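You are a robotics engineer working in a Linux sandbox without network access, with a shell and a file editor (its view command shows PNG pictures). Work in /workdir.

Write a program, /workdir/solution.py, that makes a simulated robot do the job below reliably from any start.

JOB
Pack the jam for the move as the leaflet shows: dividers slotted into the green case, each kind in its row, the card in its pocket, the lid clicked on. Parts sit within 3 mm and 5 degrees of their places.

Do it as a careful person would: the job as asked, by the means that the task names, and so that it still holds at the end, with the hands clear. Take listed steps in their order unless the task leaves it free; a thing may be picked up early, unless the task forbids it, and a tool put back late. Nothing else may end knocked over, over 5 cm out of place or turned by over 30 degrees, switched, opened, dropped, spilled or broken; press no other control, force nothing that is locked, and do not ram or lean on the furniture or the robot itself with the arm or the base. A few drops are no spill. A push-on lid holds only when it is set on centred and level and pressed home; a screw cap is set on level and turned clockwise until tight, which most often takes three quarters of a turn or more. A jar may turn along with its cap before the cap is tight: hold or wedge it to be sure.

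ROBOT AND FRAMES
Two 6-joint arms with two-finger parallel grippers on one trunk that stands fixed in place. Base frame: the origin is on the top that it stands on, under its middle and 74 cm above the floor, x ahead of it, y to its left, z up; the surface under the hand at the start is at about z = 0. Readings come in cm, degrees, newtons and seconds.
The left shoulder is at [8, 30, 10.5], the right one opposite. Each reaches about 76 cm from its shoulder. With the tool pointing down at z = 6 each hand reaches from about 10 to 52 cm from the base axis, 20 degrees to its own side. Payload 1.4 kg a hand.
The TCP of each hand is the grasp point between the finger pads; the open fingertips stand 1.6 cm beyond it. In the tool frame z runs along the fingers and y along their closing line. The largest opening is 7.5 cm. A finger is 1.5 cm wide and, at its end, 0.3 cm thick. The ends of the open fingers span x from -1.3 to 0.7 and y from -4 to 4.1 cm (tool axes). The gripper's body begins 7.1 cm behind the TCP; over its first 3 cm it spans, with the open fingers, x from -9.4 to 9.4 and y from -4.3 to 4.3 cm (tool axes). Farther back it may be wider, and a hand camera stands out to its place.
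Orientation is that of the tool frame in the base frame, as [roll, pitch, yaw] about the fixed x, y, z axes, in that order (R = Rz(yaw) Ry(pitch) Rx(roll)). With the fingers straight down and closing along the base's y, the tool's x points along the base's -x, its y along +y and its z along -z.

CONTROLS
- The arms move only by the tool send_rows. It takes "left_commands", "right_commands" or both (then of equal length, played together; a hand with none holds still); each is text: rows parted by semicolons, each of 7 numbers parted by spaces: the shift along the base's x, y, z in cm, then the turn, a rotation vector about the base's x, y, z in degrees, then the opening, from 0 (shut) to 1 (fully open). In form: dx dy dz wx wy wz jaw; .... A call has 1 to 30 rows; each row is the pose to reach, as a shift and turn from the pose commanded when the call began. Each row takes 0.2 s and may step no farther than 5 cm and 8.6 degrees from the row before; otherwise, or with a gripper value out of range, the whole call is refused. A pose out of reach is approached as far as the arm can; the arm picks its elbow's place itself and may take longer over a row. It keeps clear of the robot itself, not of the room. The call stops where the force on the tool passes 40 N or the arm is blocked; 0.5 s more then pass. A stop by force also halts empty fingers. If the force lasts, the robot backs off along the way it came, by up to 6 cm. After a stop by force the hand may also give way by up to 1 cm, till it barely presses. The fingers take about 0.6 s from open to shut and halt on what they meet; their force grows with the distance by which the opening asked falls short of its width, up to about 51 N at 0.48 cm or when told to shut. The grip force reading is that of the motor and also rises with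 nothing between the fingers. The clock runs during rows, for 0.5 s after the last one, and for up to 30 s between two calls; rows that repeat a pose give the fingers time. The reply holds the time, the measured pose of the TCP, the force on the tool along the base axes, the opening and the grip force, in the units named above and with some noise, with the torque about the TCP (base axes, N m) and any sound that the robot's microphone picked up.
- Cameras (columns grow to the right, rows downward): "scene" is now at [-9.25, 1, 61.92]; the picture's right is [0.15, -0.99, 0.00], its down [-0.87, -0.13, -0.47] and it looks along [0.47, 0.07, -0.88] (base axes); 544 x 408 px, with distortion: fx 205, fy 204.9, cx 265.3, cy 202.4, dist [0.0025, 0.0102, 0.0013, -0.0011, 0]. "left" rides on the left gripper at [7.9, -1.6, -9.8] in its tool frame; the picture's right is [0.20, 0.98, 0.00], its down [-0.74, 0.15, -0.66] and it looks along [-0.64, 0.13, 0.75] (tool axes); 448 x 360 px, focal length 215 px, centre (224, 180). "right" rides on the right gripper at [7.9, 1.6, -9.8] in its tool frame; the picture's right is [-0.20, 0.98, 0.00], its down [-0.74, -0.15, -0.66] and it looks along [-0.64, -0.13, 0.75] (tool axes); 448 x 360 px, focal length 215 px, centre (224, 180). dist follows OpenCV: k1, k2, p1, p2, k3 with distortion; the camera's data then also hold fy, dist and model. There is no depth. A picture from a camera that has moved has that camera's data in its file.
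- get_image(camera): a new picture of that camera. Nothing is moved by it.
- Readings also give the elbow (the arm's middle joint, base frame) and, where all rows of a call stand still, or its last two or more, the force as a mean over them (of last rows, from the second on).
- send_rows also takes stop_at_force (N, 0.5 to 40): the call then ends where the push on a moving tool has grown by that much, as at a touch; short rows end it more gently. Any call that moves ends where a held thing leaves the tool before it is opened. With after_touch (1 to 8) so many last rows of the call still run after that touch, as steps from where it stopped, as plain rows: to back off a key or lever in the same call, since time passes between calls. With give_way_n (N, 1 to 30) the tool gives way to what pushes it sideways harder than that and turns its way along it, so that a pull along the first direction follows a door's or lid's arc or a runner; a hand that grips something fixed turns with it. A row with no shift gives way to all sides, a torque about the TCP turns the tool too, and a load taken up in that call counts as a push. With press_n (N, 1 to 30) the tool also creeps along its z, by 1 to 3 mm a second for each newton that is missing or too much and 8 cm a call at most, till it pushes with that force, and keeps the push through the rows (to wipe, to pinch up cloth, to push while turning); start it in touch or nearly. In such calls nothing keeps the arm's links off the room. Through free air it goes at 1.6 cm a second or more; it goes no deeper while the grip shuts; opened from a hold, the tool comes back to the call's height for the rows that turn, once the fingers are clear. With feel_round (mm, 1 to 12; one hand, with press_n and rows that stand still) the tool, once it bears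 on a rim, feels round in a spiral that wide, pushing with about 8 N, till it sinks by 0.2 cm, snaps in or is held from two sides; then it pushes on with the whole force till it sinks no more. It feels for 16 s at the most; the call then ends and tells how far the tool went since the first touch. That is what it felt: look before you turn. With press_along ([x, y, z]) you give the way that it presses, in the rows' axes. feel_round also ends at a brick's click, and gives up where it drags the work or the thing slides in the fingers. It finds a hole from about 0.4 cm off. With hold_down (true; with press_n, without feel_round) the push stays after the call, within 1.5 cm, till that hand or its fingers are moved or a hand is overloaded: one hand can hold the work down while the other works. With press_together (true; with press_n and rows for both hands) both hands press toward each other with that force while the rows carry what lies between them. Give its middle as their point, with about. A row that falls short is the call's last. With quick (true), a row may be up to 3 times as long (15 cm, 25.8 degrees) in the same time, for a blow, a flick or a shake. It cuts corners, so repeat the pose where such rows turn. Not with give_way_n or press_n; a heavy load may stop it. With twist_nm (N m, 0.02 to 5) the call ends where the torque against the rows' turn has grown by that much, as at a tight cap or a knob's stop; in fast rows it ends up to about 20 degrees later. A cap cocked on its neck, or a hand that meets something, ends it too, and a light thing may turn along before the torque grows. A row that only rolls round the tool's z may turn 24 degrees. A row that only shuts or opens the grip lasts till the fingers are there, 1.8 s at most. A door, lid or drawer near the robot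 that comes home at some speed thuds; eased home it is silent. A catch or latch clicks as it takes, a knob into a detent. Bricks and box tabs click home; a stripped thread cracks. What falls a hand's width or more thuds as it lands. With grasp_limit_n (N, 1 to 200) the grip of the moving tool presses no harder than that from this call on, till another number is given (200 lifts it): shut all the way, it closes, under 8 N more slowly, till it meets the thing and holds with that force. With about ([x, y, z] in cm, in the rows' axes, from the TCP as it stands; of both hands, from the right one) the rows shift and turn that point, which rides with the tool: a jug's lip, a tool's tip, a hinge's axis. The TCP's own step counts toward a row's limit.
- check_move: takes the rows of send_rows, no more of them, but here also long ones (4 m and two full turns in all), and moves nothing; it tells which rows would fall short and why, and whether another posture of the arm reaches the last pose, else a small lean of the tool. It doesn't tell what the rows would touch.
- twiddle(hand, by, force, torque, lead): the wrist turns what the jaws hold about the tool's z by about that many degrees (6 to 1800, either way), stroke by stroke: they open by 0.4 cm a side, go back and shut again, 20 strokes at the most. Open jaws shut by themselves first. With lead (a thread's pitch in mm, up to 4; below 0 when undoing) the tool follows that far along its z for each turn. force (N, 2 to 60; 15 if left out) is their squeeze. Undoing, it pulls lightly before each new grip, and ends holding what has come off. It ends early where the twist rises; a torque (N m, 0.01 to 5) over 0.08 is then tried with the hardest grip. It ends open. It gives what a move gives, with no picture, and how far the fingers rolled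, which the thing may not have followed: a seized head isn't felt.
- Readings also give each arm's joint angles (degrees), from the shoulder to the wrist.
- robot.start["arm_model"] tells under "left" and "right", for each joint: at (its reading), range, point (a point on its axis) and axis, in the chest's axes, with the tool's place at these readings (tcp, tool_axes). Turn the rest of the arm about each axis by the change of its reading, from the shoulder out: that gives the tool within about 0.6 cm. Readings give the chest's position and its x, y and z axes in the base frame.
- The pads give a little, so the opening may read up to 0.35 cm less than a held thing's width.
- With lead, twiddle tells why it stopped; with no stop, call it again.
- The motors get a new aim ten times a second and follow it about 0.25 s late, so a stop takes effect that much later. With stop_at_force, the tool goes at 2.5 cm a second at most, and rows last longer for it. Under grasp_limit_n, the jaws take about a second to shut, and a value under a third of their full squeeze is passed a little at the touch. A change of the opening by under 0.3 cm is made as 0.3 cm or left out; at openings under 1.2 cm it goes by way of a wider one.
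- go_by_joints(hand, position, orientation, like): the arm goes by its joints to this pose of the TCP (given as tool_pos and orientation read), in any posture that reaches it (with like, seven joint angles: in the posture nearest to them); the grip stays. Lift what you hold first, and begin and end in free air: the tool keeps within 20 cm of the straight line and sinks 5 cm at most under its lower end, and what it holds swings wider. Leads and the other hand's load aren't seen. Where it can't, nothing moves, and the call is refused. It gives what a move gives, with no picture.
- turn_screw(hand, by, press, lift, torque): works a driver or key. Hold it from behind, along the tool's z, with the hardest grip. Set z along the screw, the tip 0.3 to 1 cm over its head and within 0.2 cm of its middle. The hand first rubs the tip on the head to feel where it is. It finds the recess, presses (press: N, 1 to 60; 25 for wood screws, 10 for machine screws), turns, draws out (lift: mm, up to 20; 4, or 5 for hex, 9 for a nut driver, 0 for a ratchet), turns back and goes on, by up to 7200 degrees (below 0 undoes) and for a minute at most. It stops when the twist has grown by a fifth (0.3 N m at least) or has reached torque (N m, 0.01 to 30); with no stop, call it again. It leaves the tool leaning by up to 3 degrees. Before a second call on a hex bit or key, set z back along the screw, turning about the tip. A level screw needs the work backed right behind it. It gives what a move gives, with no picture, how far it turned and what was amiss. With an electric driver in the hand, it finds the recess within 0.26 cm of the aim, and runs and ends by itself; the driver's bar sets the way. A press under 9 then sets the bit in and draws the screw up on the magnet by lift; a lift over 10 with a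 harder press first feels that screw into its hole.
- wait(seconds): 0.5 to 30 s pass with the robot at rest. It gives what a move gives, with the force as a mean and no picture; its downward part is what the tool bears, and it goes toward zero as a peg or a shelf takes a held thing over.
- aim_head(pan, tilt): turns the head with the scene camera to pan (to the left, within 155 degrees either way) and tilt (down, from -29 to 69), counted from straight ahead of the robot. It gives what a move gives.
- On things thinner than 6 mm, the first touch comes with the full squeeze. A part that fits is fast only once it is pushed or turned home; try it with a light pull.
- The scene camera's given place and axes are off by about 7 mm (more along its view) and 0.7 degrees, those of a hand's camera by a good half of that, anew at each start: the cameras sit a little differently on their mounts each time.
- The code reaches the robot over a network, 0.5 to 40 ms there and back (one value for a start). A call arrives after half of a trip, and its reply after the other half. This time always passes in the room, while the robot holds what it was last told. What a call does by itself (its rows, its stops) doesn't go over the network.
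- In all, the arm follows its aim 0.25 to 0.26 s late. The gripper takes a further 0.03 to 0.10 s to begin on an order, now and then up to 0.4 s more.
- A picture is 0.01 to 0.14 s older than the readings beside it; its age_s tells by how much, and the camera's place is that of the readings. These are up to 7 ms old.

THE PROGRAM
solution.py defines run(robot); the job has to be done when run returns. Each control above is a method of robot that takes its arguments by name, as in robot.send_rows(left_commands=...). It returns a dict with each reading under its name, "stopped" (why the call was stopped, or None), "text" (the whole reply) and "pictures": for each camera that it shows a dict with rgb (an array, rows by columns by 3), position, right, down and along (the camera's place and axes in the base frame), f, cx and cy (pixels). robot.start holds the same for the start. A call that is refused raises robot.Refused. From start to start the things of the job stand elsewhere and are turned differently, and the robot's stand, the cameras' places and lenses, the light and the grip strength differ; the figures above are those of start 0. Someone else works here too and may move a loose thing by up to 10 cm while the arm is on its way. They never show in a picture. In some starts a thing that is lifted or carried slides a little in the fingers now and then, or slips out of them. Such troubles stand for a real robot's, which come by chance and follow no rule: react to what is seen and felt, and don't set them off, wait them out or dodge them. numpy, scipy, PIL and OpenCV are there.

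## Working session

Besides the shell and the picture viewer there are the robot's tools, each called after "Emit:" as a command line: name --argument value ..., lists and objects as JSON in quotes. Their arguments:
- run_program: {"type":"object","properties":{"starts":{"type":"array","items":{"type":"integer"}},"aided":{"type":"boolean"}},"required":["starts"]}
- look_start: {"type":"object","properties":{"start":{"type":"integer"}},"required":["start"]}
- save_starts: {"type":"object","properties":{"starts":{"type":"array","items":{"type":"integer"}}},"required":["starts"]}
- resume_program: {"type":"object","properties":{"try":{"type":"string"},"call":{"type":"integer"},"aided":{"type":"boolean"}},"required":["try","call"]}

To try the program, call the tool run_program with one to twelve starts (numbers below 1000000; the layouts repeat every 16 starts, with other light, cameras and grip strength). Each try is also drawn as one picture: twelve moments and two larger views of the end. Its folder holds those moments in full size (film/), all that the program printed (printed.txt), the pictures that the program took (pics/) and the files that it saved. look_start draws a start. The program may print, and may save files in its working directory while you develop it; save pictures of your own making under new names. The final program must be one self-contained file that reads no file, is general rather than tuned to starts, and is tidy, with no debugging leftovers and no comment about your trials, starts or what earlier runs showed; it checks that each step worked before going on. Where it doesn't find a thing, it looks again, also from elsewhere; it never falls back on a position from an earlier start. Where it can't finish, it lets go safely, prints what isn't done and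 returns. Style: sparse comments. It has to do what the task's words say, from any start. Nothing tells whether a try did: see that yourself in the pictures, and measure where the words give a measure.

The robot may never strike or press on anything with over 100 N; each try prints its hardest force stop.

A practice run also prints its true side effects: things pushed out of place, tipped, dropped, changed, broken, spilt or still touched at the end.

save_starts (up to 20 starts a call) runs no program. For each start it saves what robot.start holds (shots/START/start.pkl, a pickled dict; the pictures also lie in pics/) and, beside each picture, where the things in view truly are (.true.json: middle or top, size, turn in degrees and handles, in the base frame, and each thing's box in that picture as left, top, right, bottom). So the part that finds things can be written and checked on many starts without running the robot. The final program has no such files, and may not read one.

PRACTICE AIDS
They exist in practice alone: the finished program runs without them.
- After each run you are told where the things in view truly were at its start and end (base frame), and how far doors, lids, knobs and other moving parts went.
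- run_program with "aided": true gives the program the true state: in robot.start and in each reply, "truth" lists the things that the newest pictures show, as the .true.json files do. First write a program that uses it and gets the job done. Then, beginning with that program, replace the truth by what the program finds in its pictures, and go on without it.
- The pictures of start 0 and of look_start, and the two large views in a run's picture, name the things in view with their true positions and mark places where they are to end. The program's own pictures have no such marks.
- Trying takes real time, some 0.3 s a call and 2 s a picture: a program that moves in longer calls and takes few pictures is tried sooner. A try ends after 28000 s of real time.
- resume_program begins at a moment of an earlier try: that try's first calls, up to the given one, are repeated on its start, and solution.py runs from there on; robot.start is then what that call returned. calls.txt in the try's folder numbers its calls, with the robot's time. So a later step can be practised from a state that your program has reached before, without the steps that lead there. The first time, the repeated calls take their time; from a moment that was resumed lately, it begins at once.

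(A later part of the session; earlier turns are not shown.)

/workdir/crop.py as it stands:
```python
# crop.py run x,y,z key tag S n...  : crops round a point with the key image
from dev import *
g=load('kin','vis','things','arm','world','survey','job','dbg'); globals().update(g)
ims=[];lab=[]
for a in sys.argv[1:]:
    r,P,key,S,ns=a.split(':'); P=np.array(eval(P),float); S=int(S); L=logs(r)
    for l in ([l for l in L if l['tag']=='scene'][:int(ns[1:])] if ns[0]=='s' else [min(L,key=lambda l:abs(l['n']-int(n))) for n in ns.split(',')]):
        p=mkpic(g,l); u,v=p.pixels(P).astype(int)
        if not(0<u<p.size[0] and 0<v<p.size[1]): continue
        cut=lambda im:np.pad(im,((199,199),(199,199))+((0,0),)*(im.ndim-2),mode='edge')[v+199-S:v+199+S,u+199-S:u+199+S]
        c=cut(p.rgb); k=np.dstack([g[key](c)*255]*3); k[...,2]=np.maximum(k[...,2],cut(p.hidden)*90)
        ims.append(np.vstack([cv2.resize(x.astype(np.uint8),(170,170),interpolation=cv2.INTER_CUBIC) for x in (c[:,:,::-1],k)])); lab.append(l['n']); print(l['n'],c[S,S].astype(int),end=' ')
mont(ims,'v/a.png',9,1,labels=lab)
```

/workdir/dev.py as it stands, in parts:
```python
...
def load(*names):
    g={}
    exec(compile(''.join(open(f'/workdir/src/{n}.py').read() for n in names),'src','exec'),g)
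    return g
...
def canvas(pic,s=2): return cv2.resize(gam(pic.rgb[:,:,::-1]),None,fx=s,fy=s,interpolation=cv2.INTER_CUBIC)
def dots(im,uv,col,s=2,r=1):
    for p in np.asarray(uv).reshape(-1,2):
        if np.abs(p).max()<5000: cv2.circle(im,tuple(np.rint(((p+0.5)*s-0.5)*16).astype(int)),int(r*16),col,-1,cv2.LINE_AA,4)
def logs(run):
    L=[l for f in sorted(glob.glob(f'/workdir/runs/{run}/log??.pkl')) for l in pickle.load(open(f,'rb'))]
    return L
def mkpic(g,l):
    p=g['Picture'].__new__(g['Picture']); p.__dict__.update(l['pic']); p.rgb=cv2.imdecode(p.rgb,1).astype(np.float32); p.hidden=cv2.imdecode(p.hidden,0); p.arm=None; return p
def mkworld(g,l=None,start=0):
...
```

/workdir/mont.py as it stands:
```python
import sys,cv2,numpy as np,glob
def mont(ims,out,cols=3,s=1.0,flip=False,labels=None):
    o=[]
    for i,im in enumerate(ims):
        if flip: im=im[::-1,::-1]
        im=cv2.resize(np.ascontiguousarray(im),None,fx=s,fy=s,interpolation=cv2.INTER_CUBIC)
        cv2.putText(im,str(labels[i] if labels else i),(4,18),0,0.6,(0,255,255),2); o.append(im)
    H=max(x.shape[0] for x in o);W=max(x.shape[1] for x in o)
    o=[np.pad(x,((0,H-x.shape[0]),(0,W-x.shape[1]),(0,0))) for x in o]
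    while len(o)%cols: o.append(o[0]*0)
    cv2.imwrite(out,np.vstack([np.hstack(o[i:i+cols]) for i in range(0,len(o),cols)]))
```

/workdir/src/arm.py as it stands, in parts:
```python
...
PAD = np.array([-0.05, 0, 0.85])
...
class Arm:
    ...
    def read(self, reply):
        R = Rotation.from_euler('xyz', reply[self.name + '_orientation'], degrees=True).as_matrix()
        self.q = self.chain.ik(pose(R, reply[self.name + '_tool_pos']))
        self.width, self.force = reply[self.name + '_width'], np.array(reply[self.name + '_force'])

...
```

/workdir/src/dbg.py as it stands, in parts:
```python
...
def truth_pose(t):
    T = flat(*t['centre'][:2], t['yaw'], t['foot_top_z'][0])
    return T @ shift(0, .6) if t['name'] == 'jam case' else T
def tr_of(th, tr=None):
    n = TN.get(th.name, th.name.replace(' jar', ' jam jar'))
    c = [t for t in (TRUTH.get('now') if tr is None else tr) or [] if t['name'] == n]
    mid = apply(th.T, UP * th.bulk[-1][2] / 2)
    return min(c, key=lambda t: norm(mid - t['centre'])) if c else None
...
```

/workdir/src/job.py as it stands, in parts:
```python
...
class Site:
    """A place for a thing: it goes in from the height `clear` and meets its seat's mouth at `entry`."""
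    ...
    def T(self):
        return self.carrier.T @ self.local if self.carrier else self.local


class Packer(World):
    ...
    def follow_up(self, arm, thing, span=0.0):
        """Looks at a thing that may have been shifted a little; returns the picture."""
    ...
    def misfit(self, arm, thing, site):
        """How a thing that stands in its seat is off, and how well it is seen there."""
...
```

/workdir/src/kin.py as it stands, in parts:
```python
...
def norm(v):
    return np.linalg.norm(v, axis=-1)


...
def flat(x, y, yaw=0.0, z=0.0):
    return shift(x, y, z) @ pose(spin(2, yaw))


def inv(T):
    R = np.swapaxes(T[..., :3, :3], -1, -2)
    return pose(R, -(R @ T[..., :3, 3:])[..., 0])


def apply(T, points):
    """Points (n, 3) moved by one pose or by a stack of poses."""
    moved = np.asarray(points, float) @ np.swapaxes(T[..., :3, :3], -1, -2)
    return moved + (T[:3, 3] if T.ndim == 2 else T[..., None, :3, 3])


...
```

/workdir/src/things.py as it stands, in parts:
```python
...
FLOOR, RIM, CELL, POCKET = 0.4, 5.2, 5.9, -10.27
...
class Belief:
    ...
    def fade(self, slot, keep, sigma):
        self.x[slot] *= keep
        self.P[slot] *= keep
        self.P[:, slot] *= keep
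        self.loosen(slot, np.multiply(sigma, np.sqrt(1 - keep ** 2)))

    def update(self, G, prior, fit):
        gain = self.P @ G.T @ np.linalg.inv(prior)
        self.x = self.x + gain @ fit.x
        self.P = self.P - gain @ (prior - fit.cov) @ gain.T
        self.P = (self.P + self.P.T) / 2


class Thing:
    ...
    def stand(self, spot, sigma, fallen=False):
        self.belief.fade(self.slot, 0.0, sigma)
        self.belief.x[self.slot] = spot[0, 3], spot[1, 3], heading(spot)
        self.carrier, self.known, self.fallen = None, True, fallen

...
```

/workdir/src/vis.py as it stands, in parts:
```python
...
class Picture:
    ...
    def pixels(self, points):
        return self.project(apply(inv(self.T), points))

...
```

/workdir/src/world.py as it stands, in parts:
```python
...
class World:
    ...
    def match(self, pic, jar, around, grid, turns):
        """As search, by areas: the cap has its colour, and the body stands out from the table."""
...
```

Emit:
run_program --starts '[7,8,10,11,12,13,14,15]' --aided true

```text
start 7: the program ran to its end; ended at 609 s after 439 calls; force stops 0; side effects: none; picture: runs/019_start7/film.png
truly, at the start (base frame, cm): jam case middle [31.5, -19.3, 2.6], turned -88.0 degrees; white divider middle [33.2, -32.8, 3.0], turned -175.0 degrees; blue divider middle [33.7, -38.7, 3.0], turned -175.0 degrees; white divider middle [33.4, -35.7, 3.0], turned -175.0 degrees; blue divider middle [33.9, -41.7, 3.0], turned -175.0 degrees; fragile card middle [34.2, -44.7, 4.2], turned -175.0 degrees; cherry jam jar middle [39.0, 10.3, 3.4], turned 112.0 degrees; cherry jam jar middle [12.0, -8.1, 3.4], turned 155.0 degrees; cherry jam jar middle [62.6, 11.9, 3.4], turned 97.0 degrees; peach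 jam jar middle [30.0, 15.2, 3.4], turned 51.0 degrees; peach jam jar middle [14.9, 11.1, 3.4], turned 98.0 degrees; peach jam jar middle [52.2, 20.7, 3.4], turned -149.0 degrees; fig jam jar middle [23.4, 4.2, 3.4], turned -37.0 degrees; fig jam jar middle [43.2, -0.1, 3.4], turned -113.0 degrees; fig jam jar middle [39.5, 22.6, 3.4], turned -47.0 degrees; clear lid middle [15.6, -56.3, 2.8], turned -5.0 degrees
truly, at the end (base frame, cm): jam case middle [31.5, -19.3, 2.6], turned -88.0 degrees; white divider middle [35.0, -19.2, 2.6], turned -88.0 degrees; blue divider middle [32.2, -22.3, 2.6], turned -178.0 degrees; white divider middle [29.2, -19.3, 2.6], turned -88.0 degrees; blue divider middle [32.0, -16.3, 2.6], turned -178.0 degrees; fragile card middle [21.9, -19.6, 3.8], turned -89.0 degrees; cherry jam jar middle [37.7, -13.2, 3.8], turned 99.0 degrees; cherry jam jar middle [38.1, -25.1, 3.8], turned 96.0 degrees; cherry jam jar middle [62.6, 11.9, 3.4], turned 97.0 degrees; peach jam jar middle [30.0, 15.2, 3.4], turned 51.0 degrees; peach jam jar middle [14.9, 11.1, 3.4], turned 98.0 degrees; peach jam jar middle [52.2, 20.7, 3.4], turned -149.0 degrees; fig jam jar middle [23.4, 4.2, 3.4], turned -37.0 degrees; fig jam jar middle [43.2, -0.1, 3.4], turned -113.0 degrees; fig jam jar middle [39.5, 22.6, 3.4], turned -47.0 degrees; clear lid middle [15.6, -56.3, 2.8], turned -5.0 degrees
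RELAY inf left cherry jar [ 15. -36.   0.] (np.int64(0), np.int64(0))
TROUBLE 319 no arm can bring the cherry jar
RELAY inf left cherry jar [ 15. -36.   0.] (np.int64(0), np.int64(0))
TROUBLE 331 no arm can bring the cherry jar
RELAY inf left cherry jar [ 15. -36.   0.] (np.int64(0), np.int64(0))
TROUBLE 343 no arm can bring the cherry jar
RELAY inf left cherry jar [ 15. -36.   0.] (np.int64(0), np.int64(0))
TROUBLE 355 no arm can bring the cherry jar
RELAY inf left cherry jar [ 15. -36.   0.] (np.int64(0), np.int64(0))
TROUBLE 367 no arm can bring the cherry jar
RELAY inf left cherry jar [ 15. -36.   0.] (np.int64(0), np.int64(0))
TROUBLE 379 no arm can bring the cherry jar
RELAY inf left cherry jar [ 15. -36.   0.] (np.int64(0), np.int64(0))
TROUBLE 391 no arm can bring the cherry jar
RELAY inf left cherry jar [ 15. -36.   0.] (np.int64(0), np.int64(0))
TROUBLE 403 no arm can bring the cherry jar
RELAY inf left cherry jar [ 15. -36.   0.] (np.int64(0), np.int64(0))
TROUBLE 415 no arm can bring the cherry jar
RELAY inf left cherry jar [ 15. -36.   0.] (np.int64(0), np.int64(0))
TROUBLE 427 no arm can bring the cherry jar
GIVE UP no arm can bring the cherry jar
FINAL  w5 b7 w10 b3 f10 cj9 cj17 cj2568 pj131 pj1620 pj2158 fj202 fj1770 fj1477 c4077

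END t=609/945

start 8: the program ran to its end; ended at 747 s after 577 calls; force stops 0; side effects: none; picture: runs/019_start8/film.png
truly, at the start (base frame, cm): jam case middle [33.5, -8.2, 2.6], turned -91.0 degrees; white divider middle [30.6, -22.4, 3.0], turned 175.0 degrees; blue divider middle [30.1, -28.3, 3.0], turned 175.0 degrees; white divider middle [30.3, -25.4, 3.0], turned 175.0 degrees; blue divider middle [29.8, -31.3, 3.0], turned 175.0 degrees; fragile card middle [29.6, -34.3, 4.2], turned 175.0 degrees; cherry jam jar middle [35.5, 17.4, 3.4], turned 116.0 degrees; cherry jam jar middle [56.5, 13.6, 3.4], turned 75.0 degrees; cherry jam jar middle [44.8, 25.9, 3.4], turned 110.0 degrees; peach jam jar middle [49.8, 36.1, 3.4], turned -23.0 degrees; peach jam jar middle [27.9, 17.5, 3.4], turned 5.0 degrees; peach jam jar middle [32.9, 29.8, 3.4], turned 142.0 degrees; fig jam jar middle [18.8, 21.1, 3.4], turned 33.0 degrees; fig jam jar middle [15.8, -1.0, 3.4], turned -81.0 degrees; fig jam jar middle [20.4, 11.3, 3.4], turned 154.0 degrees; clear lid middle [36.7, -52.7, 2.8], turned -138.0 degrees
truly, at the end (base frame, cm): jam case middle [33.6, -8.2, 2.6], turned -91.0 degrees; white divider middle [37.1, -8.2, 2.6], turned -91.0 degrees; blue divider middle [34.1, -11.1, 2.6], turned 180.0 degrees; white divider middle [31.2, -8.1, 2.6], turned -91.0 degrees; blue divider middle [34.2, -5.2, 2.6], turned 179.0 degrees; fragile card middle [24.0, -8.1, 3.8], turned -91.0 degrees; cherry jam jar middle [40.0, -2.2, 3.8], turned 86.0 degrees; cherry jam jar middle [40.1, -14.2, 3.8], turned 90.0 degrees; cherry jam jar middle [40.1, -8.2, 3.8], turned 65.0 degrees; peach jam jar middle [34.2, -8.0, 3.8], turned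 -83.0 degrees; peach jam jar middle [33.9, -14.2, 3.8], turned -11.0 degrees; peach jam jar middle [34.1, -2.2, 3.8], turned 97.0 degrees; fig jam jar middle [28.2, -7.9, 3.8], turned -12.0 degrees; fig jam jar middle [27.9, -14.0, 3.8], turned -125.0 degrees; fig jam jar middle [28.3, -2.1, 3.8], turned 169.0 degrees; clear lid middle [34.2, -8.2, 7.2], turned -90.0 degrees
HEARD 563 heard: snap [-0.8, 0.6, 22.9] [-1.1, 0.3, -0.5]
FINAL  w8 b8 w8 b8 f12 cj29 cj10 cj11 pj21 pj22 pj23 fj23 fj30 fj15 c1

END t=747/1151

start 10: the program ran to its end; ended at 743 s after 582 calls; force stops 0; side effects: none; picture: runs/019_start10/film.png
truly, at the start (base frame, cm): jam case middle [32.9, 1.8, 2.6], turned 103.0 degrees; white divider middle [33.0, -13.0, 3.0], turned -180.0 degrees; blue divider middle [33.0, -19.0, 3.0], turned 180.0 degrees; white divider middle [33.0, -16.0, 3.0], turned -180.0 degrees; blue divider middle [33.0, -22.0, 3.0], turned 180.0 degrees; fragile card middle [33.0, -25.0, 4.2], turned -180.0 degrees; cherry jam jar middle [32.0, 39.7, 3.4], turned -57.0 degrees; cherry jam jar middle [32.0, 18.7, 3.4], turned 175.0 degrees; cherry jam jar middle [42.7, 27.7, 3.4], turned 70.0 degrees; peach jam jar middle [23.0, 34.8, 3.4], turned 106.0 degrees; peach jam jar middle [43.2, 40.8, 3.4], turned -105.0 degrees; fig jam jar middle [13.8, 18.7, 3.4], turned 156.0 degrees; fig jam jar middle [33.0, 28.5, 3.4], turned -121.0 degrees; fig jam jar middle [24.9, 20.4, 3.4], turned -6.0 degrees; clear lid middle [44.3, -43.1, 2.8], turned -144.0 degrees; slotted block middle [33.0, -19.0, 1.1], turned -90.0 degrees
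truly, at the end (base frame, cm): jam case middle [32.9, 1.8, 2.6], turned 103.0 degrees; white divider middle [29.4, 1.1, 2.6], turned -77.0 degrees; blue divider middle [31.7, 4.6, 2.6], turned -167.0 degrees; white divider middle [35.2, 2.4, 2.6], turned -77.0 degrees; blue divider middle [32.9, -1.2, 2.6], turned -167.0 degrees; fragile card middle [42.3, 4.0, 3.8], turned -78.0 degrees; cherry jam jar middle [25.1, 6.3, 3.8], turned -118.0 degrees; cherry jam jar middle [27.7, -5.3, 3.8], turned 144.0 degrees; cherry jam jar middle [26.4, 0.5, 3.8], turned 24.0 degrees; peach jam jar middle [31.0, 7.5, 3.8], turned -115.0 degrees; peach jam jar middle [33.5, -4.0, 3.8], turned 30.0 degrees; peach jam jar middle [32.3, 1.8, 3.8], turned -151.0 degrees; fig jam jar middle [39.3, -2.7, 3.8], turned 155.0 degrees; fig jam jar middle [36.7, 8.9, 3.8], turned -152.0 degrees; fig jam jar middle [38.1, 3.1, 3.8], turned -22.0 degrees; clear lid middle [32.3, 1.7, 7.2], turned -77.0 degrees
STOP 531 stopped in row 7 (right hand): the held thing left the tool; the comma
drop from [ 45.19 -41.86   8.56]
DROP 531 right lid [ 45.15 -41.84   0.  ] pad [ 45.15 -41.81  13.1 ]
TROUBLE 531 the lid slipped out of the fingers
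HEARD 568 heard: snap [-1.6, -1.4, 25.8] [-0.4, -0.3, -1.3]
FINAL  w11 b8 w7 b8 f5 cj25 cj22 cj23 pj9 pj17 pj14 fj11 fj16 fj11 c4

END t=743/1150

start 11: the program ran to its end; ended at 1020 s after 683 calls; force stops 0; side effects: none; picture: runs/019_start11/film.png
truly, at the start (base frame, cm): jam case middle [33.3, -6.6, 2.6], turned -89.0 degrees; white divider middle [23.4, -24.2, 3.0], turned -151.0 degrees; blue divider middle [26.3, -29.4, 3.0], turned -151.0 degrees; white divider middle [24.8, -26.8, 3.0], turned -151.0 degrees; blue divider middle [27.7, -32.0, 3.0], turned -151.0 degrees; fragile card middle [29.2, -34.6, 4.2], turned -151.0 degrees; cherry jam jar middle [36.4, 12.1, 3.4], turned -40.0 degrees; cherry jam jar middle [14.9, 24.0, 3.4], turned -59.0 degrees; cherry jam jar middle [20.2, 11.1, 3.4], turned -88.0 degrees; peach jam jar middle [60.4, 21.9, 3.4], turned 152.0 degrees; peach jam jar middle [42.1, 37.3, 3.4], turned -63.0 degrees; peach jam jar middle [13.1, 14.8, 3.4], turned 89.0 degrees; fig jam jar middle [46.5, 18.2, 3.4], turned 43.0 degrees; fig jam jar middle [15.6, -12.4, 3.4], turned -104.0 degrees; fig jam jar middle [10.1, -3.3, 3.4], turned 77.0 degrees; clear lid middle [41.5, -52.1, 2.8], turned -19.0 degrees
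truly, at the end (base frame, cm): jam case middle [33.3, -6.6, 2.6], turned -89.0 degrees; white divider middle [36.9, -6.5, 2.6], turned -88.0 degrees; blue divider middle [34.0, -9.5, 2.6], turned -178.0 degrees; white divider middle [31.0, -6.7, 2.6], turned -89.0 degrees; blue divider middle [33.9, -3.7, 2.6], turned -178.0 degrees; fragile card middle [23.7, -6.9, 3.8], turned -89.0 degrees; cherry jam jar middle [39.6, -0.4, 3.8], turned -52.0 degrees; cherry jam jar middle [39.7, -6.6, 3.8], turned -102.0 degrees; cherry jam jar middle [40.2, -12.3, 3.8], turned -131.0 degrees; peach jam jar middle [60.4, 21.9, 3.4], turned 152.0 degrees; peach jam jar middle [33.7, -0.6, 3.8], turned -107.0 degrees; peach jam jar middle [34.1, -12.6, 3.8], turned 31.0 degrees; fig jam jar middle [46.5, 18.2, 3.4], turned 43.0 degrees; fig jam jar middle [15.6, -12.4, 3.4], turned -104.0 degrees; fig jam jar middle [10.1, -3.3, 3.4], turned 77.0 degrees; clear lid middle [41.5, -52.1, 2.8], turned -19.0 degrees
TROUBLE 411 the peach jar is not found
TROUBLE 435 the peach jar is not found
TROUBLE 459 the peach jar is not found
TROUBLE 483 the peach jar is not found
TROUBLE 507 the peach jar is not found
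TROUBLE 531 the peach jar is not found
TROUBLE 555 the peach jar is not found
TROUBLE 579 the peach jar is not found
TROUBLE 603 the peach jar is not found
TROUBLE 627 the peach jar is not found
TROUBLE 651 the peach jar is not found
GIVE UP the peach jar is not found
FINAL  w6 b6 w8 b8 f16 cj21 cj15 cj31 pj2704 pj13 pj15 fj1896 fj1251 fj1798 c4635

END t=1020/1360

start 12: the program ran to its end; ended at 757 s after 590 calls; force stops 0; side effects: none; picture: runs/019_start12/film.png
truly, at the start (base frame, cm): jam case middle [30.8, -1.0, 2.6], turned -1.0 degrees; white divider middle [23.4, -15.0, 3.0], turned 175.0 degrees; blue divider middle [22.9, -20.9, 3.0], turned 175.0 degrees; white divider middle [23.2, -17.9, 3.0], turned 175.0 degrees; blue divider middle [22.6, -23.9, 3.0], turned 175.0 degrees; fragile card middle [22.3, -26.9, 4.2], turned 175.0 degrees; cherry jam jar middle [29.4, 21.0, 3.4], turned 129.0 degrees; cherry jam jar middle [18.3, 18.6, 3.4], turned -166.0 degrees; cherry jam jar middle [34.5, 29.4, 3.4], turned -64.0 degrees; peach jam jar middle [43.7, 29.7, 3.4], turned -126.0 degrees; peach jam jar middle [19.9, 26.3, 3.4], turned 78.0 degrees; peach jam jar middle [33.5, 38.4, 3.4], turned -8.0 degrees; fig jam jar middle [24.5, 48.6, 3.4], turned 90.0 degrees; fig jam jar middle [37.3, 48.9, 3.4], turned -77.0 degrees; clear lid middle [42.5, -41.5, 2.8], turned -13.0 degrees; slotted block middle [22.9, -20.9, 1.1], turned -95.0 degrees
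truly, at the end (base frame, cm): jam case middle [30.8, -1.0, 2.6], turned -1.0 degrees; white divider middle [30.8, 2.6, 2.6], turned 179.0 degrees; blue divider middle [33.7, -0.4, 2.6], turned -91.0 degrees; white divider middle [30.7, -3.4, 2.6], turned 179.0 degrees; blue divider middle [27.8, -0.4, 2.6], turned -91.0 degrees; fragile card middle [30.5, -10.6, 3.8], turned 178.0 degrees; cherry jam jar middle [25.0, 5.6, 3.8], turned 98.0 degrees; cherry jam jar middle [36.9, 5.4, 3.8], turned 163.0 degrees; cherry jam jar middle [30.9, 5.6, 3.8], turned -110.0 degrees; peach jam jar middle [30.8, -0.3, 3.8], turned -172.0 degrees; peach jam jar middle [36.7, -0.5, 3.8], turned 17.0 degrees; peach jam jar middle [25.0, -0.1, 3.8], turned -84.0 degrees; fig jam jar middle [24.8, -6.2, 3.8], turned -16.0 degrees; fig jam jar middle [36.5, -6.4, 3.8], turned 73.0 degrees; fig jam jar middle [30.6, -6.2, 3.8], turned -153.0 degrees; clear lid middle [30.8, -0.4, 7.2], turned -1.0 degrees
TROUBLE 511 the case is not where it was
HEARD 576 heard: snap [-0.2, -1.1, 21.9] [-0.4, 0.3, 0.5]
FINAL  w8 b8 w8 b8 f16 cj1 cj9 cj10 pj10 pj1 pj22 fj1 fj11 fj15 c1

END t=758/1166

start 13: the program ran to its end; ended at 717 s after 561 calls; force stops 0; side effects: none; picture: runs/019_start13/film.png
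truly, at the start (base frame, cm): jam case middle [23.0, 1.8, 2.6], turned -179.0 degrees; white divider middle [36.1, -18.1, 3.0], turned -180.0 degrees; blue divider middle [36.1, -24.1, 3.0], turned -180.0 degrees; white divider middle [36.1, -21.1, 3.0], turned -180.0 degrees; blue divider middle [36.1, -27.1, 3.0], turned -180.0 degrees; fragile card middle [36.1, -30.1, 4.2], turned -180.0 degrees; cherry jam jar middle [20.5, 45.5, 3.4], turned -51.0 degrees; cherry jam jar middle [47.3, 11.1, 3.4], turned 60.0 degrees; cherry jam jar middle [40.0, 2.7, 3.4], turned -90.0 degrees; peach jam jar middle [23.5, 35.9, 3.4], turned -107.0 degrees; peach jam jar middle [36.4, 26.4, 3.4], turned -161.0 degrees; peach jam jar middle [35.9, 16.8, 3.4], turned 93.0 degrees; fig jam jar middle [46.9, 32.8, 3.4], turned 133.0 degrees; fig jam jar middle [35.1, 35.5, 3.4], turned -20.0 degrees; fig jam jar middle [20.2, 23.5, 3.4], turned 130.0 degrees; clear lid middle [43.9, -47.1, 2.8], turned -86.0 degrees
truly, at the end (base frame, cm): jam case middle [23.0, 1.8, 2.6], turned -179.0 degrees; white divider middle [23.1, -1.8, 2.6], turned -179.0 degrees; blue divider middle [20.1, 1.1, 2.6], turned -89.0 degrees; white divider middle [22.9, 4.1, 2.6], turned -179.0 degrees; blue divider middle [26.0, 1.2, 2.6], turned -89.0 degrees; fragile card middle [22.9, 11.5, 3.8], turned 1.0 degrees; cherry jam jar middle [17.2, -4.8, 3.8], turned -170.0 degrees; cherry jam jar middle [29.0, -4.5, 3.8], turned 32.0 degrees; cherry jam jar middle [23.1, -4.7, 3.8], turned -103.0 degrees; peach jam jar middle [23.0, 1.3, 3.8], turned 164.0 degrees; peach jam jar middle [29.0, 1.3, 3.8], turned 141.0 degrees; peach jam jar middle [17.0, 1.2, 3.8], turned 50.0 degrees; fig jam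 jar middle [28.8, 7.3, 3.8], turned 59.0 degrees; fig jam jar middle [17.0, 7.1, 3.8], turned -94.0 degrees; fig jam jar middle [22.9, 7.2, 3.8], turned 87.0 degrees; clear lid middle [23.0, 1.2, 7.2], turned 1.0 degrees
STOP 311 stopped in row 5 (left hand): the held thing left the tool; the comman
drop from [36.13 17.19  6.33]
DROP 311 left peach jar [36.11 17.2   0.  ] pad [36.22 17.17 12.61]
TROUBLE 311 the peach jar slipped out of the fingers
HEARD 547 heard: snap [1.1, 1.6, 23.7] [-0.2, -0.6, -1.0]
FINAL  w6 b6 w8 b7 f7 cj1 cj10 cj1 pj10 pj9 pj15 fj10 fj10 fj10 c1

END t=717/1092

start 14: the program ran to its end; ended at 767 s after 586 calls; force stops 0; side effects: none; picture: runs/019_start14/film.png
truly, at the start (base frame, cm): jam case middle [33.4, 7.0, 2.6], turned -90.0 degrees; white divider middle [34.3, -7.7, 3.0], turned -162.0 degrees; blue divider middle [36.1, -13.4, 3.0], turned -162.0 degrees; white divider middle [35.2, -10.6, 3.0], turned -162.0 degrees; blue divider middle [37.0, -16.3, 3.0], turned -162.0 degrees; fragile card middle [37.9, -19.1, 4.2], turned -162.0 degrees; cherry jam jar middle [9.6, 16.9, 3.4], turned 102.0 degrees; cherry jam jar middle [22.0, 26.7, 3.4], turned -81.0 degrees; cherry jam jar middle [46.9, 32.0, 3.4], turned 24.0 degrees; peach jam jar middle [19.3, 54.4, 3.4], turned -94.0 degrees; peach jam jar middle [38.1, 23.9, 3.4], turned -127.0 degrees; peach jam jar middle [38.4, 43.2, 3.4], turned 165.0 degrees; fig jam jar middle [46.5, 21.5, 3.4], turned 158.0 degrees; fig jam jar middle [21.0, 35.7, 3.4], turned -29.0 degrees; clear lid middle [28.2, -35.2, 2.8], turned -96.0 degrees; slotted block middle [36.1, -13.4, 1.1], turned -72.0 degrees
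truly, at the end (base frame, cm): jam case middle [33.4, 7.0, 2.6], turned -90.0 degrees; white divider middle [36.9, 7.0, 2.6], turned -90.0 degrees; blue divider middle [34.0, 4.1, 2.6], turned -180.0 degrees; white divider middle [31.0, 7.0, 2.6], turned -90.0 degrees; blue divider middle [33.9, 10.0, 2.6], turned 180.0 degrees; fragile card middle [23.7, 7.1, 3.8], turned -90.0 degrees; cherry jam jar middle [39.8, 1.1, 3.8], turned 55.0 degrees; cherry jam jar middle [39.9, 7.0, 3.8], turned -143.0 degrees; cherry jam jar middle [39.8, 12.9, 3.8], turned -7.0 degrees; peach jam jar middle [33.9, 7.0, 3.8], turned 160.0 degrees; peach jam jar middle [34.0, 1.2, 3.8], turned -159.0 degrees; peach jam jar middle [34.1, 13.0, 3.8], turned 103.0 degrees; fig jam jar middle [28.1, 7.0, 3.8], turned 111.0 degrees; fig jam jar middle [28.1, 1.1, 3.8], turned -120.0 degrees; fig jam jar middle [27.9, 13.0, 3.8], turned -147.0 degrees; clear lid middle [34.0, 7.0, 7.2], turned 90.0 degrees
HEARD 572 heard: snap [0.7, 1.6, 14.5] [-0.4, 0.3, -0.1]
FINAL  w5 b5 w5 b11 f10 cj10 cj0 cj10 pj10 pj10 pj14 fj0 fj0 fj22 c0

END t=766/1171

start 15: the program ran to its end; ended at 757 s after 585 calls; force stops 0; side effects: none; picture: runs/019_start15/film.png
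truly, at the start (base frame, cm): jam case middle [36.0, 2.5, 2.6], turned -105.0 degrees; white divider middle [37.6, -13.8, 3.0], turned 173.0 degrees; blue divider middle [36.9, -19.8, 3.0], turned 173.0 degrees; white divider middle [37.3, -16.8, 3.0], turned 173.0 degrees; blue divider middle [36.5, -22.7, 3.0], turned 173.0 degrees; fragile card middle [36.2, -25.7, 4.2], turned 173.0 degrees; cherry jam jar middle [17.5, 2.9, 3.4], turned 113.0 degrees; cherry jam jar middle [37.2, 39.7, 3.4], turned -3.0 degrees; peach jam jar middle [42.6, 19.8, 3.4], turned 165.0 degrees; peach jam jar middle [42.1, 28.3, 3.4], turned 162.0 degrees; peach jam jar middle [38.9, 48.5, 3.4], turned 147.0 degrees; fig jam jar middle [14.4, 17.0, 3.4], turned 89.0 degrees; fig jam jar middle [20.3, 31.6, 3.4], turned 20.0 degrees; fig jam jar middle [29.0, 23.9, 3.4], turned -33.0 degrees; clear lid middle [43.0, -42.2, 2.8], turned -66.0 degrees; slotted block middle [36.9, -19.8, 1.1], turned -97.0 degrees
truly, at the end (base frame, cm): jam case middle [36.0, 2.5, 2.6], turned -105.0 degrees; white divider middle [39.5, 1.5, 2.6], turned -106.0 degrees; blue divider middle [35.8, -0.5, 2.6], turned 165.0 degrees; white divider middle [33.8, 3.1, 2.6], turned -106.0 degrees; blue divider middle [37.5, 5.1, 2.6], turned -16.0 degrees; fragile card middle [26.8, 5.0, 3.8], turned -106.0 degrees; cherry jam jar middle [43.8, 6.5, 3.8], turned 41.0 degrees; cherry jam jar middle [40.8, -5.0, 3.8], turned 67.0 degrees; cherry jam jar middle [42.2, 0.7, 3.8], turned -78.0 degrees; peach jam jar middle [35.0, -3.2, 3.8], turned 118.0 degrees; peach jam jar middle [36.5, 2.5, 3.8], turned 101.0 degrees; peach jam jar middle [38.1, 8.1, 3.8], turned 86.0 degrees; fig jam jar middle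 [30.9, 4.0, 3.8], turned 57.0 degrees; fig jam jar middle [29.4, -1.7, 3.8], turned -57.0 degrees; fig jam jar middle [32.4, 9.7, 3.8], turned -64.0 degrees; clear lid middle [36.6, 2.3, 7.2], turned 75.0 degrees
HEARD 571 heard: snap [0.3, -0.1, 19.2] [-0.7, -0.3, -0.3]
FINAL  w11 b2 w7 b18 f17 cj2 cj13 cj14 pj16 pj17 pj6 fj13 fj14 fj13 c5

END t=757/1167
```

```bash
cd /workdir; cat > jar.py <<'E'
import sys,re,numpy as np
D=[]
for r in sys.argv[1:]:
    print(r,end=': '); n=0; E=[]
    for l in open(f'runs/{r}/debug.txt'):
        if ('MISFIT' in l or 'DONE' in l) and 'jar' in l:
            v=list(map(float,re.findall(r'-?\d+\.\d*',l)))
            if len(v)<10: continue
            t=np.array(v[7:9]); t-=np.round(t/5.9)*5.9
            print('%s(%d %d|%d %d)'%('\n   ' * 0+l.split()[0][0].lower() if 'MISFIT' in l else 'D',v[0]*100,v[1]*100,t[0]*100,t[1]*100),end=' ')
            if 'DONE' in l: E.append(t-v[:2])
    E=np.array(E); print('\n  bias',E.mean(0).round(2),'sd',E.std(0).round(2))
E
python jar.py 019_start8 019_start11 019_start10 | cut -c1-900;  python jar.py 019_start12 019_start13 019_start14 019_start15 | grep bias; grep -B3 -A3 TROUBLE runs/019_start12/debug.txt | cut -c1-150
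```

```text
019_start8: m(-8 -12|-20 -20) D(-12 -10|-20 -20) m(-4 -2|-21 0) D(-4 -4|-21 0) m(6 9|-11 9) D(3 8|-11 9) m(-24 2|-30 -11) m(-22 -8|-20 -21) m(-16 -6|-20 -11) D(-8 -15|-10 -20) m(-12 6|-21 0) D(-9 5|-21 0) m(17 -20|18 -19) m(30 -27|29 -28) m(20 -18|18 -19) D(15 -18|8 -20) m(1 -15|0 -29) D(-2 -19|0 -29) m(-12 3|-10 -10) D(-12 4|-10 -10) m(-23 0|-31 0) m(-4 -19|-10 -29) m(-14 -2|-21 -9) D(-15 -4|-21 -9) 
  bias [-0.07 -0.05] sd [0.06 0.06]
019_start11: m(-3 -15|1 -20) m(-12 -11|-8 -9) m(-14 0|-18 -9) D(-15 -3|-18 -9) m(-5 -33|-9 -10) m(2 -1|-8 29) D(-5 12|-8 29) m(8 -31|1 -30) m(12 -15|11 0) m(9 -15|11 -10) D(8 -20|11 -10) m(-17 -9|-18 -9) m(-4 -12|-8 -10) D(-4 -11|-8 -10) m(9 -27|10 -10) m(8 -6|10 10) D(11 -1|10 10) 
  bias [-0.02  0.07] sd [0.03 0.08]
019_start10: m(17 -11|38 -15) m(23 0|40 -5) m(17 9|35 15) D(14 -4|33 6) m(3 7|20 12) D(-3 1|20 12) m(7 0|15 15) D(8 2|15 15) m(1 -5|8 -3) D(3 -6|8 -3) m(19 -2|25 6) m(14 -8|23 -4) m(7 -11|13 -2) D(6 -10|13 -2) m(15 3|11 12) m(11 2|11 12) D(10 5|11 12) m(11 3|15 0) D(11 1|15 0) m(6 -3|10 -5) D(6 -3|10 -5) m(13 11|10 16) m(8 9|10 16) D(7 9|10 16) 
  bias [0.08 0.07] sd [0.07 0.05]
  bias [-0.01  0.  ] sd [0.03 0.05]
  bias [ 0.07 -0.02] sd [0.05 0.04]
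  bias [-0.02 -0.02] sd [0.04 0.05]
  bias [-0.03  0.  ] sd [0.05 0.05]
  settle 0.20 lift 1.00 [-0.05 -0.28  0.25]
  511 see case [ 0.02  0.02  0.01  0.09 -0.14 -0.01] [-0.02 -0.02  0.02] 0.69/11
  511 see case [ 0.   -0.    0.   -0.01 -0.01 -0.  ] [-0.14 -0.06  0.01] 0.75/12
TROUBLE 511 the case is not where it was
 CKPT 511
 SEEK case 0.68 True False [31.37 -0.51 -1.09]
 SURVEY [ 22.  -6. -57. -62.]  0.6/0 0.8/0 0.6/0 0.5/ 0.6/ 0.6/ 0.6/ 0.6/ 0.6/ 0.7/ 0.6/ 0.6/
```

```bash
cd /workdir && python crop.py 019_start11:60.4,21.9,5:yellow:22:s15 019_start7:62.6,11.9,5:red:22:s6; grep SURVEY runs/019_start11/debug.txt | head -2;  grep SURVEY runs/019_start7/debug.txt | head -1; python - <<'E'
from dev import *
for r in ('019_start11','019_start7'):
    L=logs(r); print(L[-1]['state']['leaflet'],[(t['centre'],t['size'],t['yaw']) for l in L if l['tag']=='scene' for t in l['truth'] or [] if 'leaflet' in t['name']][:1])
E
```

```text
14 [207 169  60] 18 [154 108  24] 55 [177 135  26] 59 [169 120  25] 415 [239 199  79] 419 [251 209  82] 423 [239 199  77] 427 [248 207  82] 431 [231 191  80] 435 [238 197  75] 14 [108  31  21] 18 [176  65  58] 54 [112  32  22] 58 [168  64  55]  SURVEY [ 43. -30. -13. -53.]  0.6/-1 1.0/-0 0.5/-1 0.5/ 0.5/ 0.7/ 0.5/ 0.7/ -- 0.5/ 0.4/ --
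 SURVEY [ 43. -30. -13. -53.]  0.5/-1 1.0/-0 0.5/-0 0.6/ 0.6/ 0.5/ 0.5/ 0.4/ -- 0.5/ 0.4/ --
 SURVEY [ 65. -13.  -7. -85.]  0.1/0 0.1/0 0.2/1 0.4/ 0.2/ 0.5/ 0.4/ 0.2/ 0.1/ 0.6/ 0.2/ 0.3/
(np.float64(47.0), np.float64(2.5), 24.0) []
(np.float64(51.5), np.float64(-17.5), 24.0) []
```

View /workdir/v/a.png

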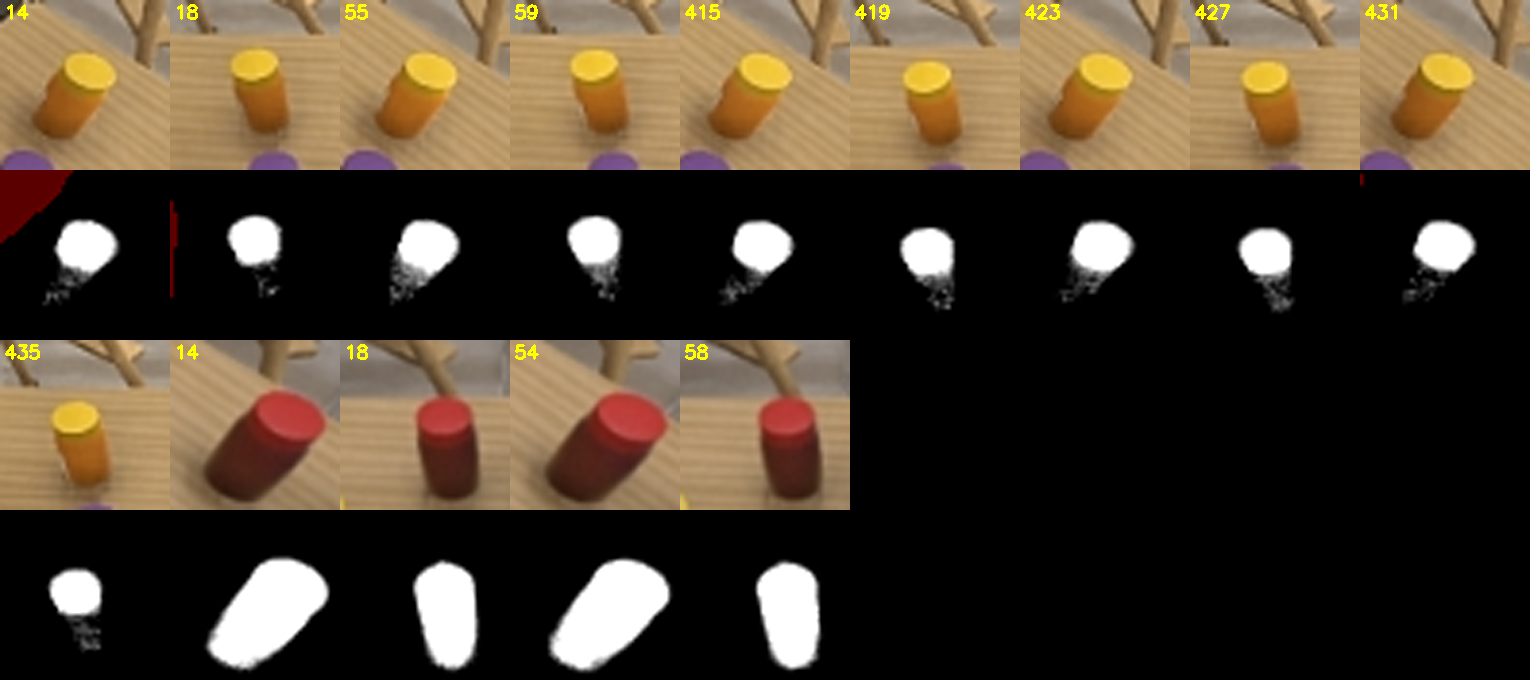

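```bash
cd /workdir && cat > replay.py <<'E'
# replays the hand pictures of runs; prints errors of the jar measurements (true - measured) along and across the line of sight
from dev import *
import re,os
from multiprocessing import Pool
g=load('kin','vis','things','arm','world','survey','job','dbg'); globals().update(g)
exec(os.environ.get('PATCH',''),g)
def one(r):
    txt=open(f'runs/{r}/debug.txt').read().split('\n'); todo={}; n=0
    for s in txt:
        m=re.match(r'  (\d+) see (\w+)',s)
        if m: n=int(m[1]); todo.setdefault(n,[]); m[2] not in todo[n] and todo[n].append(m[2])
        if s.startswith((' MISFIT',' DONE')) and 'jar' in s: todo[n].append(s.split()[0])
    c=min(int(f.split('_')[-1][:-4]) for f in glob.glob(f'runs/{r}/ckpt*')); d=pickle.load(open(f'runs/{r}/ckpt_{c}.pkl','rb'))
    L=[l for l in logs(r) if l['n']>c and l['tag']!='scene']; out=[]
    x,P=d['objs'][-1]['x'].copy(),d['objs'][-1]['P'].copy(); qs=[o['q_seen'] for o in d['objs'][17:19]]; loc={}
    for l in L:
        w=mkworld(g,l); own=w.belief.x.copy(); w.belief.x,w.belief.P=x,P
        for t in w.things:
            if norm(own[t.slot][:2]-x[t.slot][:2])>2.5: t.stand(flat(*own[t.slot]),(.5,.5,1))
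        k=int(l['tag']=='right'); a=w.arms[k]; p=mkpic(g,l); p.arm=a
        w.belief.fade(a.slot[15:],0.9*np.exp(-norm(a.q-qs[k])/30),a.RIPPLE); qs[k]=a.q; p.T=a.T@a.mount; a.look=lambda: p
        jobs=todo.get(l['n'],[])
        try:
            if jobs[:1]==['case'] and not w.lid.carrier:
                if jobs[-1] in('MISFIT','DONE'):
                    j=min([j for j in w.jars if j.carrier],key=lambda j:norm(j.xy-apply(a.T,PAD)[:2])); t=tr_of(j,l['truth']); cs=tr_of(w.case,l['truth'])
                    cell=np.round(apply(inv(w.case.T),j.T[:3,3])/CELL)*CELL; off,sh=w.misfit(a,j,Site(w.case,flat(cell[0],cell[1],0,FLOOR)))
                    if t and cs:
                        e=(apply(inv(truth_pose(cs)),t['centre'])-cell-off[:3])[:2]; los=apply(inv(w.case.T),j.T[:3,3])[:2]-apply(inv(w.case.T),p.T[:3,3])[:2]; los/=norm(los)
                        out.append((jobs[-1]=='DONE',*e,e@los,e@[-los[1],los[0]],sh,l['n']))
                else: w.follow_up(a,w.case)
            elif jobs[:1]==['rack']: w.follow_up(a,w.rack,2.4)
            elif jobs[:1] and jobs[0] in('cherry','peach','fig'):
                w.follow_up(a,min([j for j in w.jars if not j.carrier and j.known],key=lambda j:norm(j.xy-apply(a.T,PAD)[:2])),2.4)
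        except Lost as e: print(r,l['n'],e)
        x,P=w.belief.x,w.belief.P
    return np.array(out)
runs=sys.argv[1:] or ['019_start%d'%i for i in (8,10,11,12,13,14,15)]
R=Pool(2).map(one,runs)
for r,A in zip(runs,R):
    print(r,' '.join('%s los %.2f±%.2f xy %s sd %s'%('mD'[k],B[:,3].mean(),B[:,3].std(),B[:,1:3].mean(0),B[:,1:3].std(0)) for k in (0,1) for B in [A[A[:,0]==k]] if len(B)), 'worst',A[norm(A[:,1:3]).argmax()][[6,3,4]])
A=np.vstack(R)
for k in (0,1): B=A[A[:,0]==k]; print('mD'[k],'rms los,across',np.sqrt((B[:,3:5]**2).mean(0)).round(3).tolist(),'mean',B[:,3:5].mean(0))
E
time python replay.py
cat > t28.py <<'E'
from dev import *
g=load('kin','vis','things','arm','world','survey','job','dbg'); globals().update(g)
L=[l for l in logs('019_start11') if l['tag']=='scene']; l=L[5]; w=mkworld(g,l); p=mkpic(g,l); im=canvas(p,1.2); im[cv2.resize(p.hidden,im.shape[1::-1])>0]//=2
x,y,h=w.leaflet; dots(im,p.pixels(np.array([(x,y+t,0) for t in np.arange(-h,h)])),(255,0,255),1.2)
q=mkpic(g,L[4]); im2=canvas(q,1.2); im2[cv2.resize(q.hidden,im.shape[1::-1])>0]//=2
mont([im,im2],'v/a.png',2,1)
E
python t28.py
```

```text
019_start12 511 the case is not where it was
019_start8 m los -0.09±0.05 xy [-0.06 -0.06] sd [0.06 0.06] D los -0.09±0.05 xy [-0.07 -0.05] sd [0.06 0.06] worst [301.    -0.14   0.12]
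019_start10 m los -0.08±0.05 xy [0.07 0.04] sd [0.07 0.06] D los -0.09±0.08 xy [0.08 0.06] sd [0.07 0.06] worst [289.    -0.23   0.05]
019_start11 m los 0.08±0.11 xy [-0.02  0.08] sd [0.04 0.12] D los 0.05±0.09 xy [-0.02  0.07] sd [0.03 0.08] worst [284.     0.33  -0.01]
019_start12 m los -0.00±0.06 xy [-0.  0.] sd [0.06 0.05] D los -0.01±0.05 xy [-0.01 -0.  ] sd [0.03 0.05] worst [476.    -0.07  -0.09]
019_start13 m los -0.02±0.05 xy [ 0.02 -0.01] sd [0.05 0.05] D los -0.06±0.05 xy [ 0.07 -0.02] sd [0.05 0.04] worst [455.    -0.15  -0.08]
019_start14 m los -0.02±0.06 xy [-0.   -0.02] sd [0.03 0.06] D los -0.03±0.05 xy [-0.02 -0.02] sd [0.04 0.05] worst [538.    -0.12  -0.04]
019_start15 m los 0.00±0.05 xy [-0.01  0.02] sd [0.06 0.04] D los -0.00±0.06 xy [-0.03  0.01] sd [0.05 0.05] worst [503.    -0.14   0.07]
m rms los,across [0.085, 0.055] mean [-0.02  0.  ]
D rms los,across [0.084, 0.051] mean [-0.04  0.  ]
real	0m34.779s
user	1m1.431s
sys	0m0.885s
```

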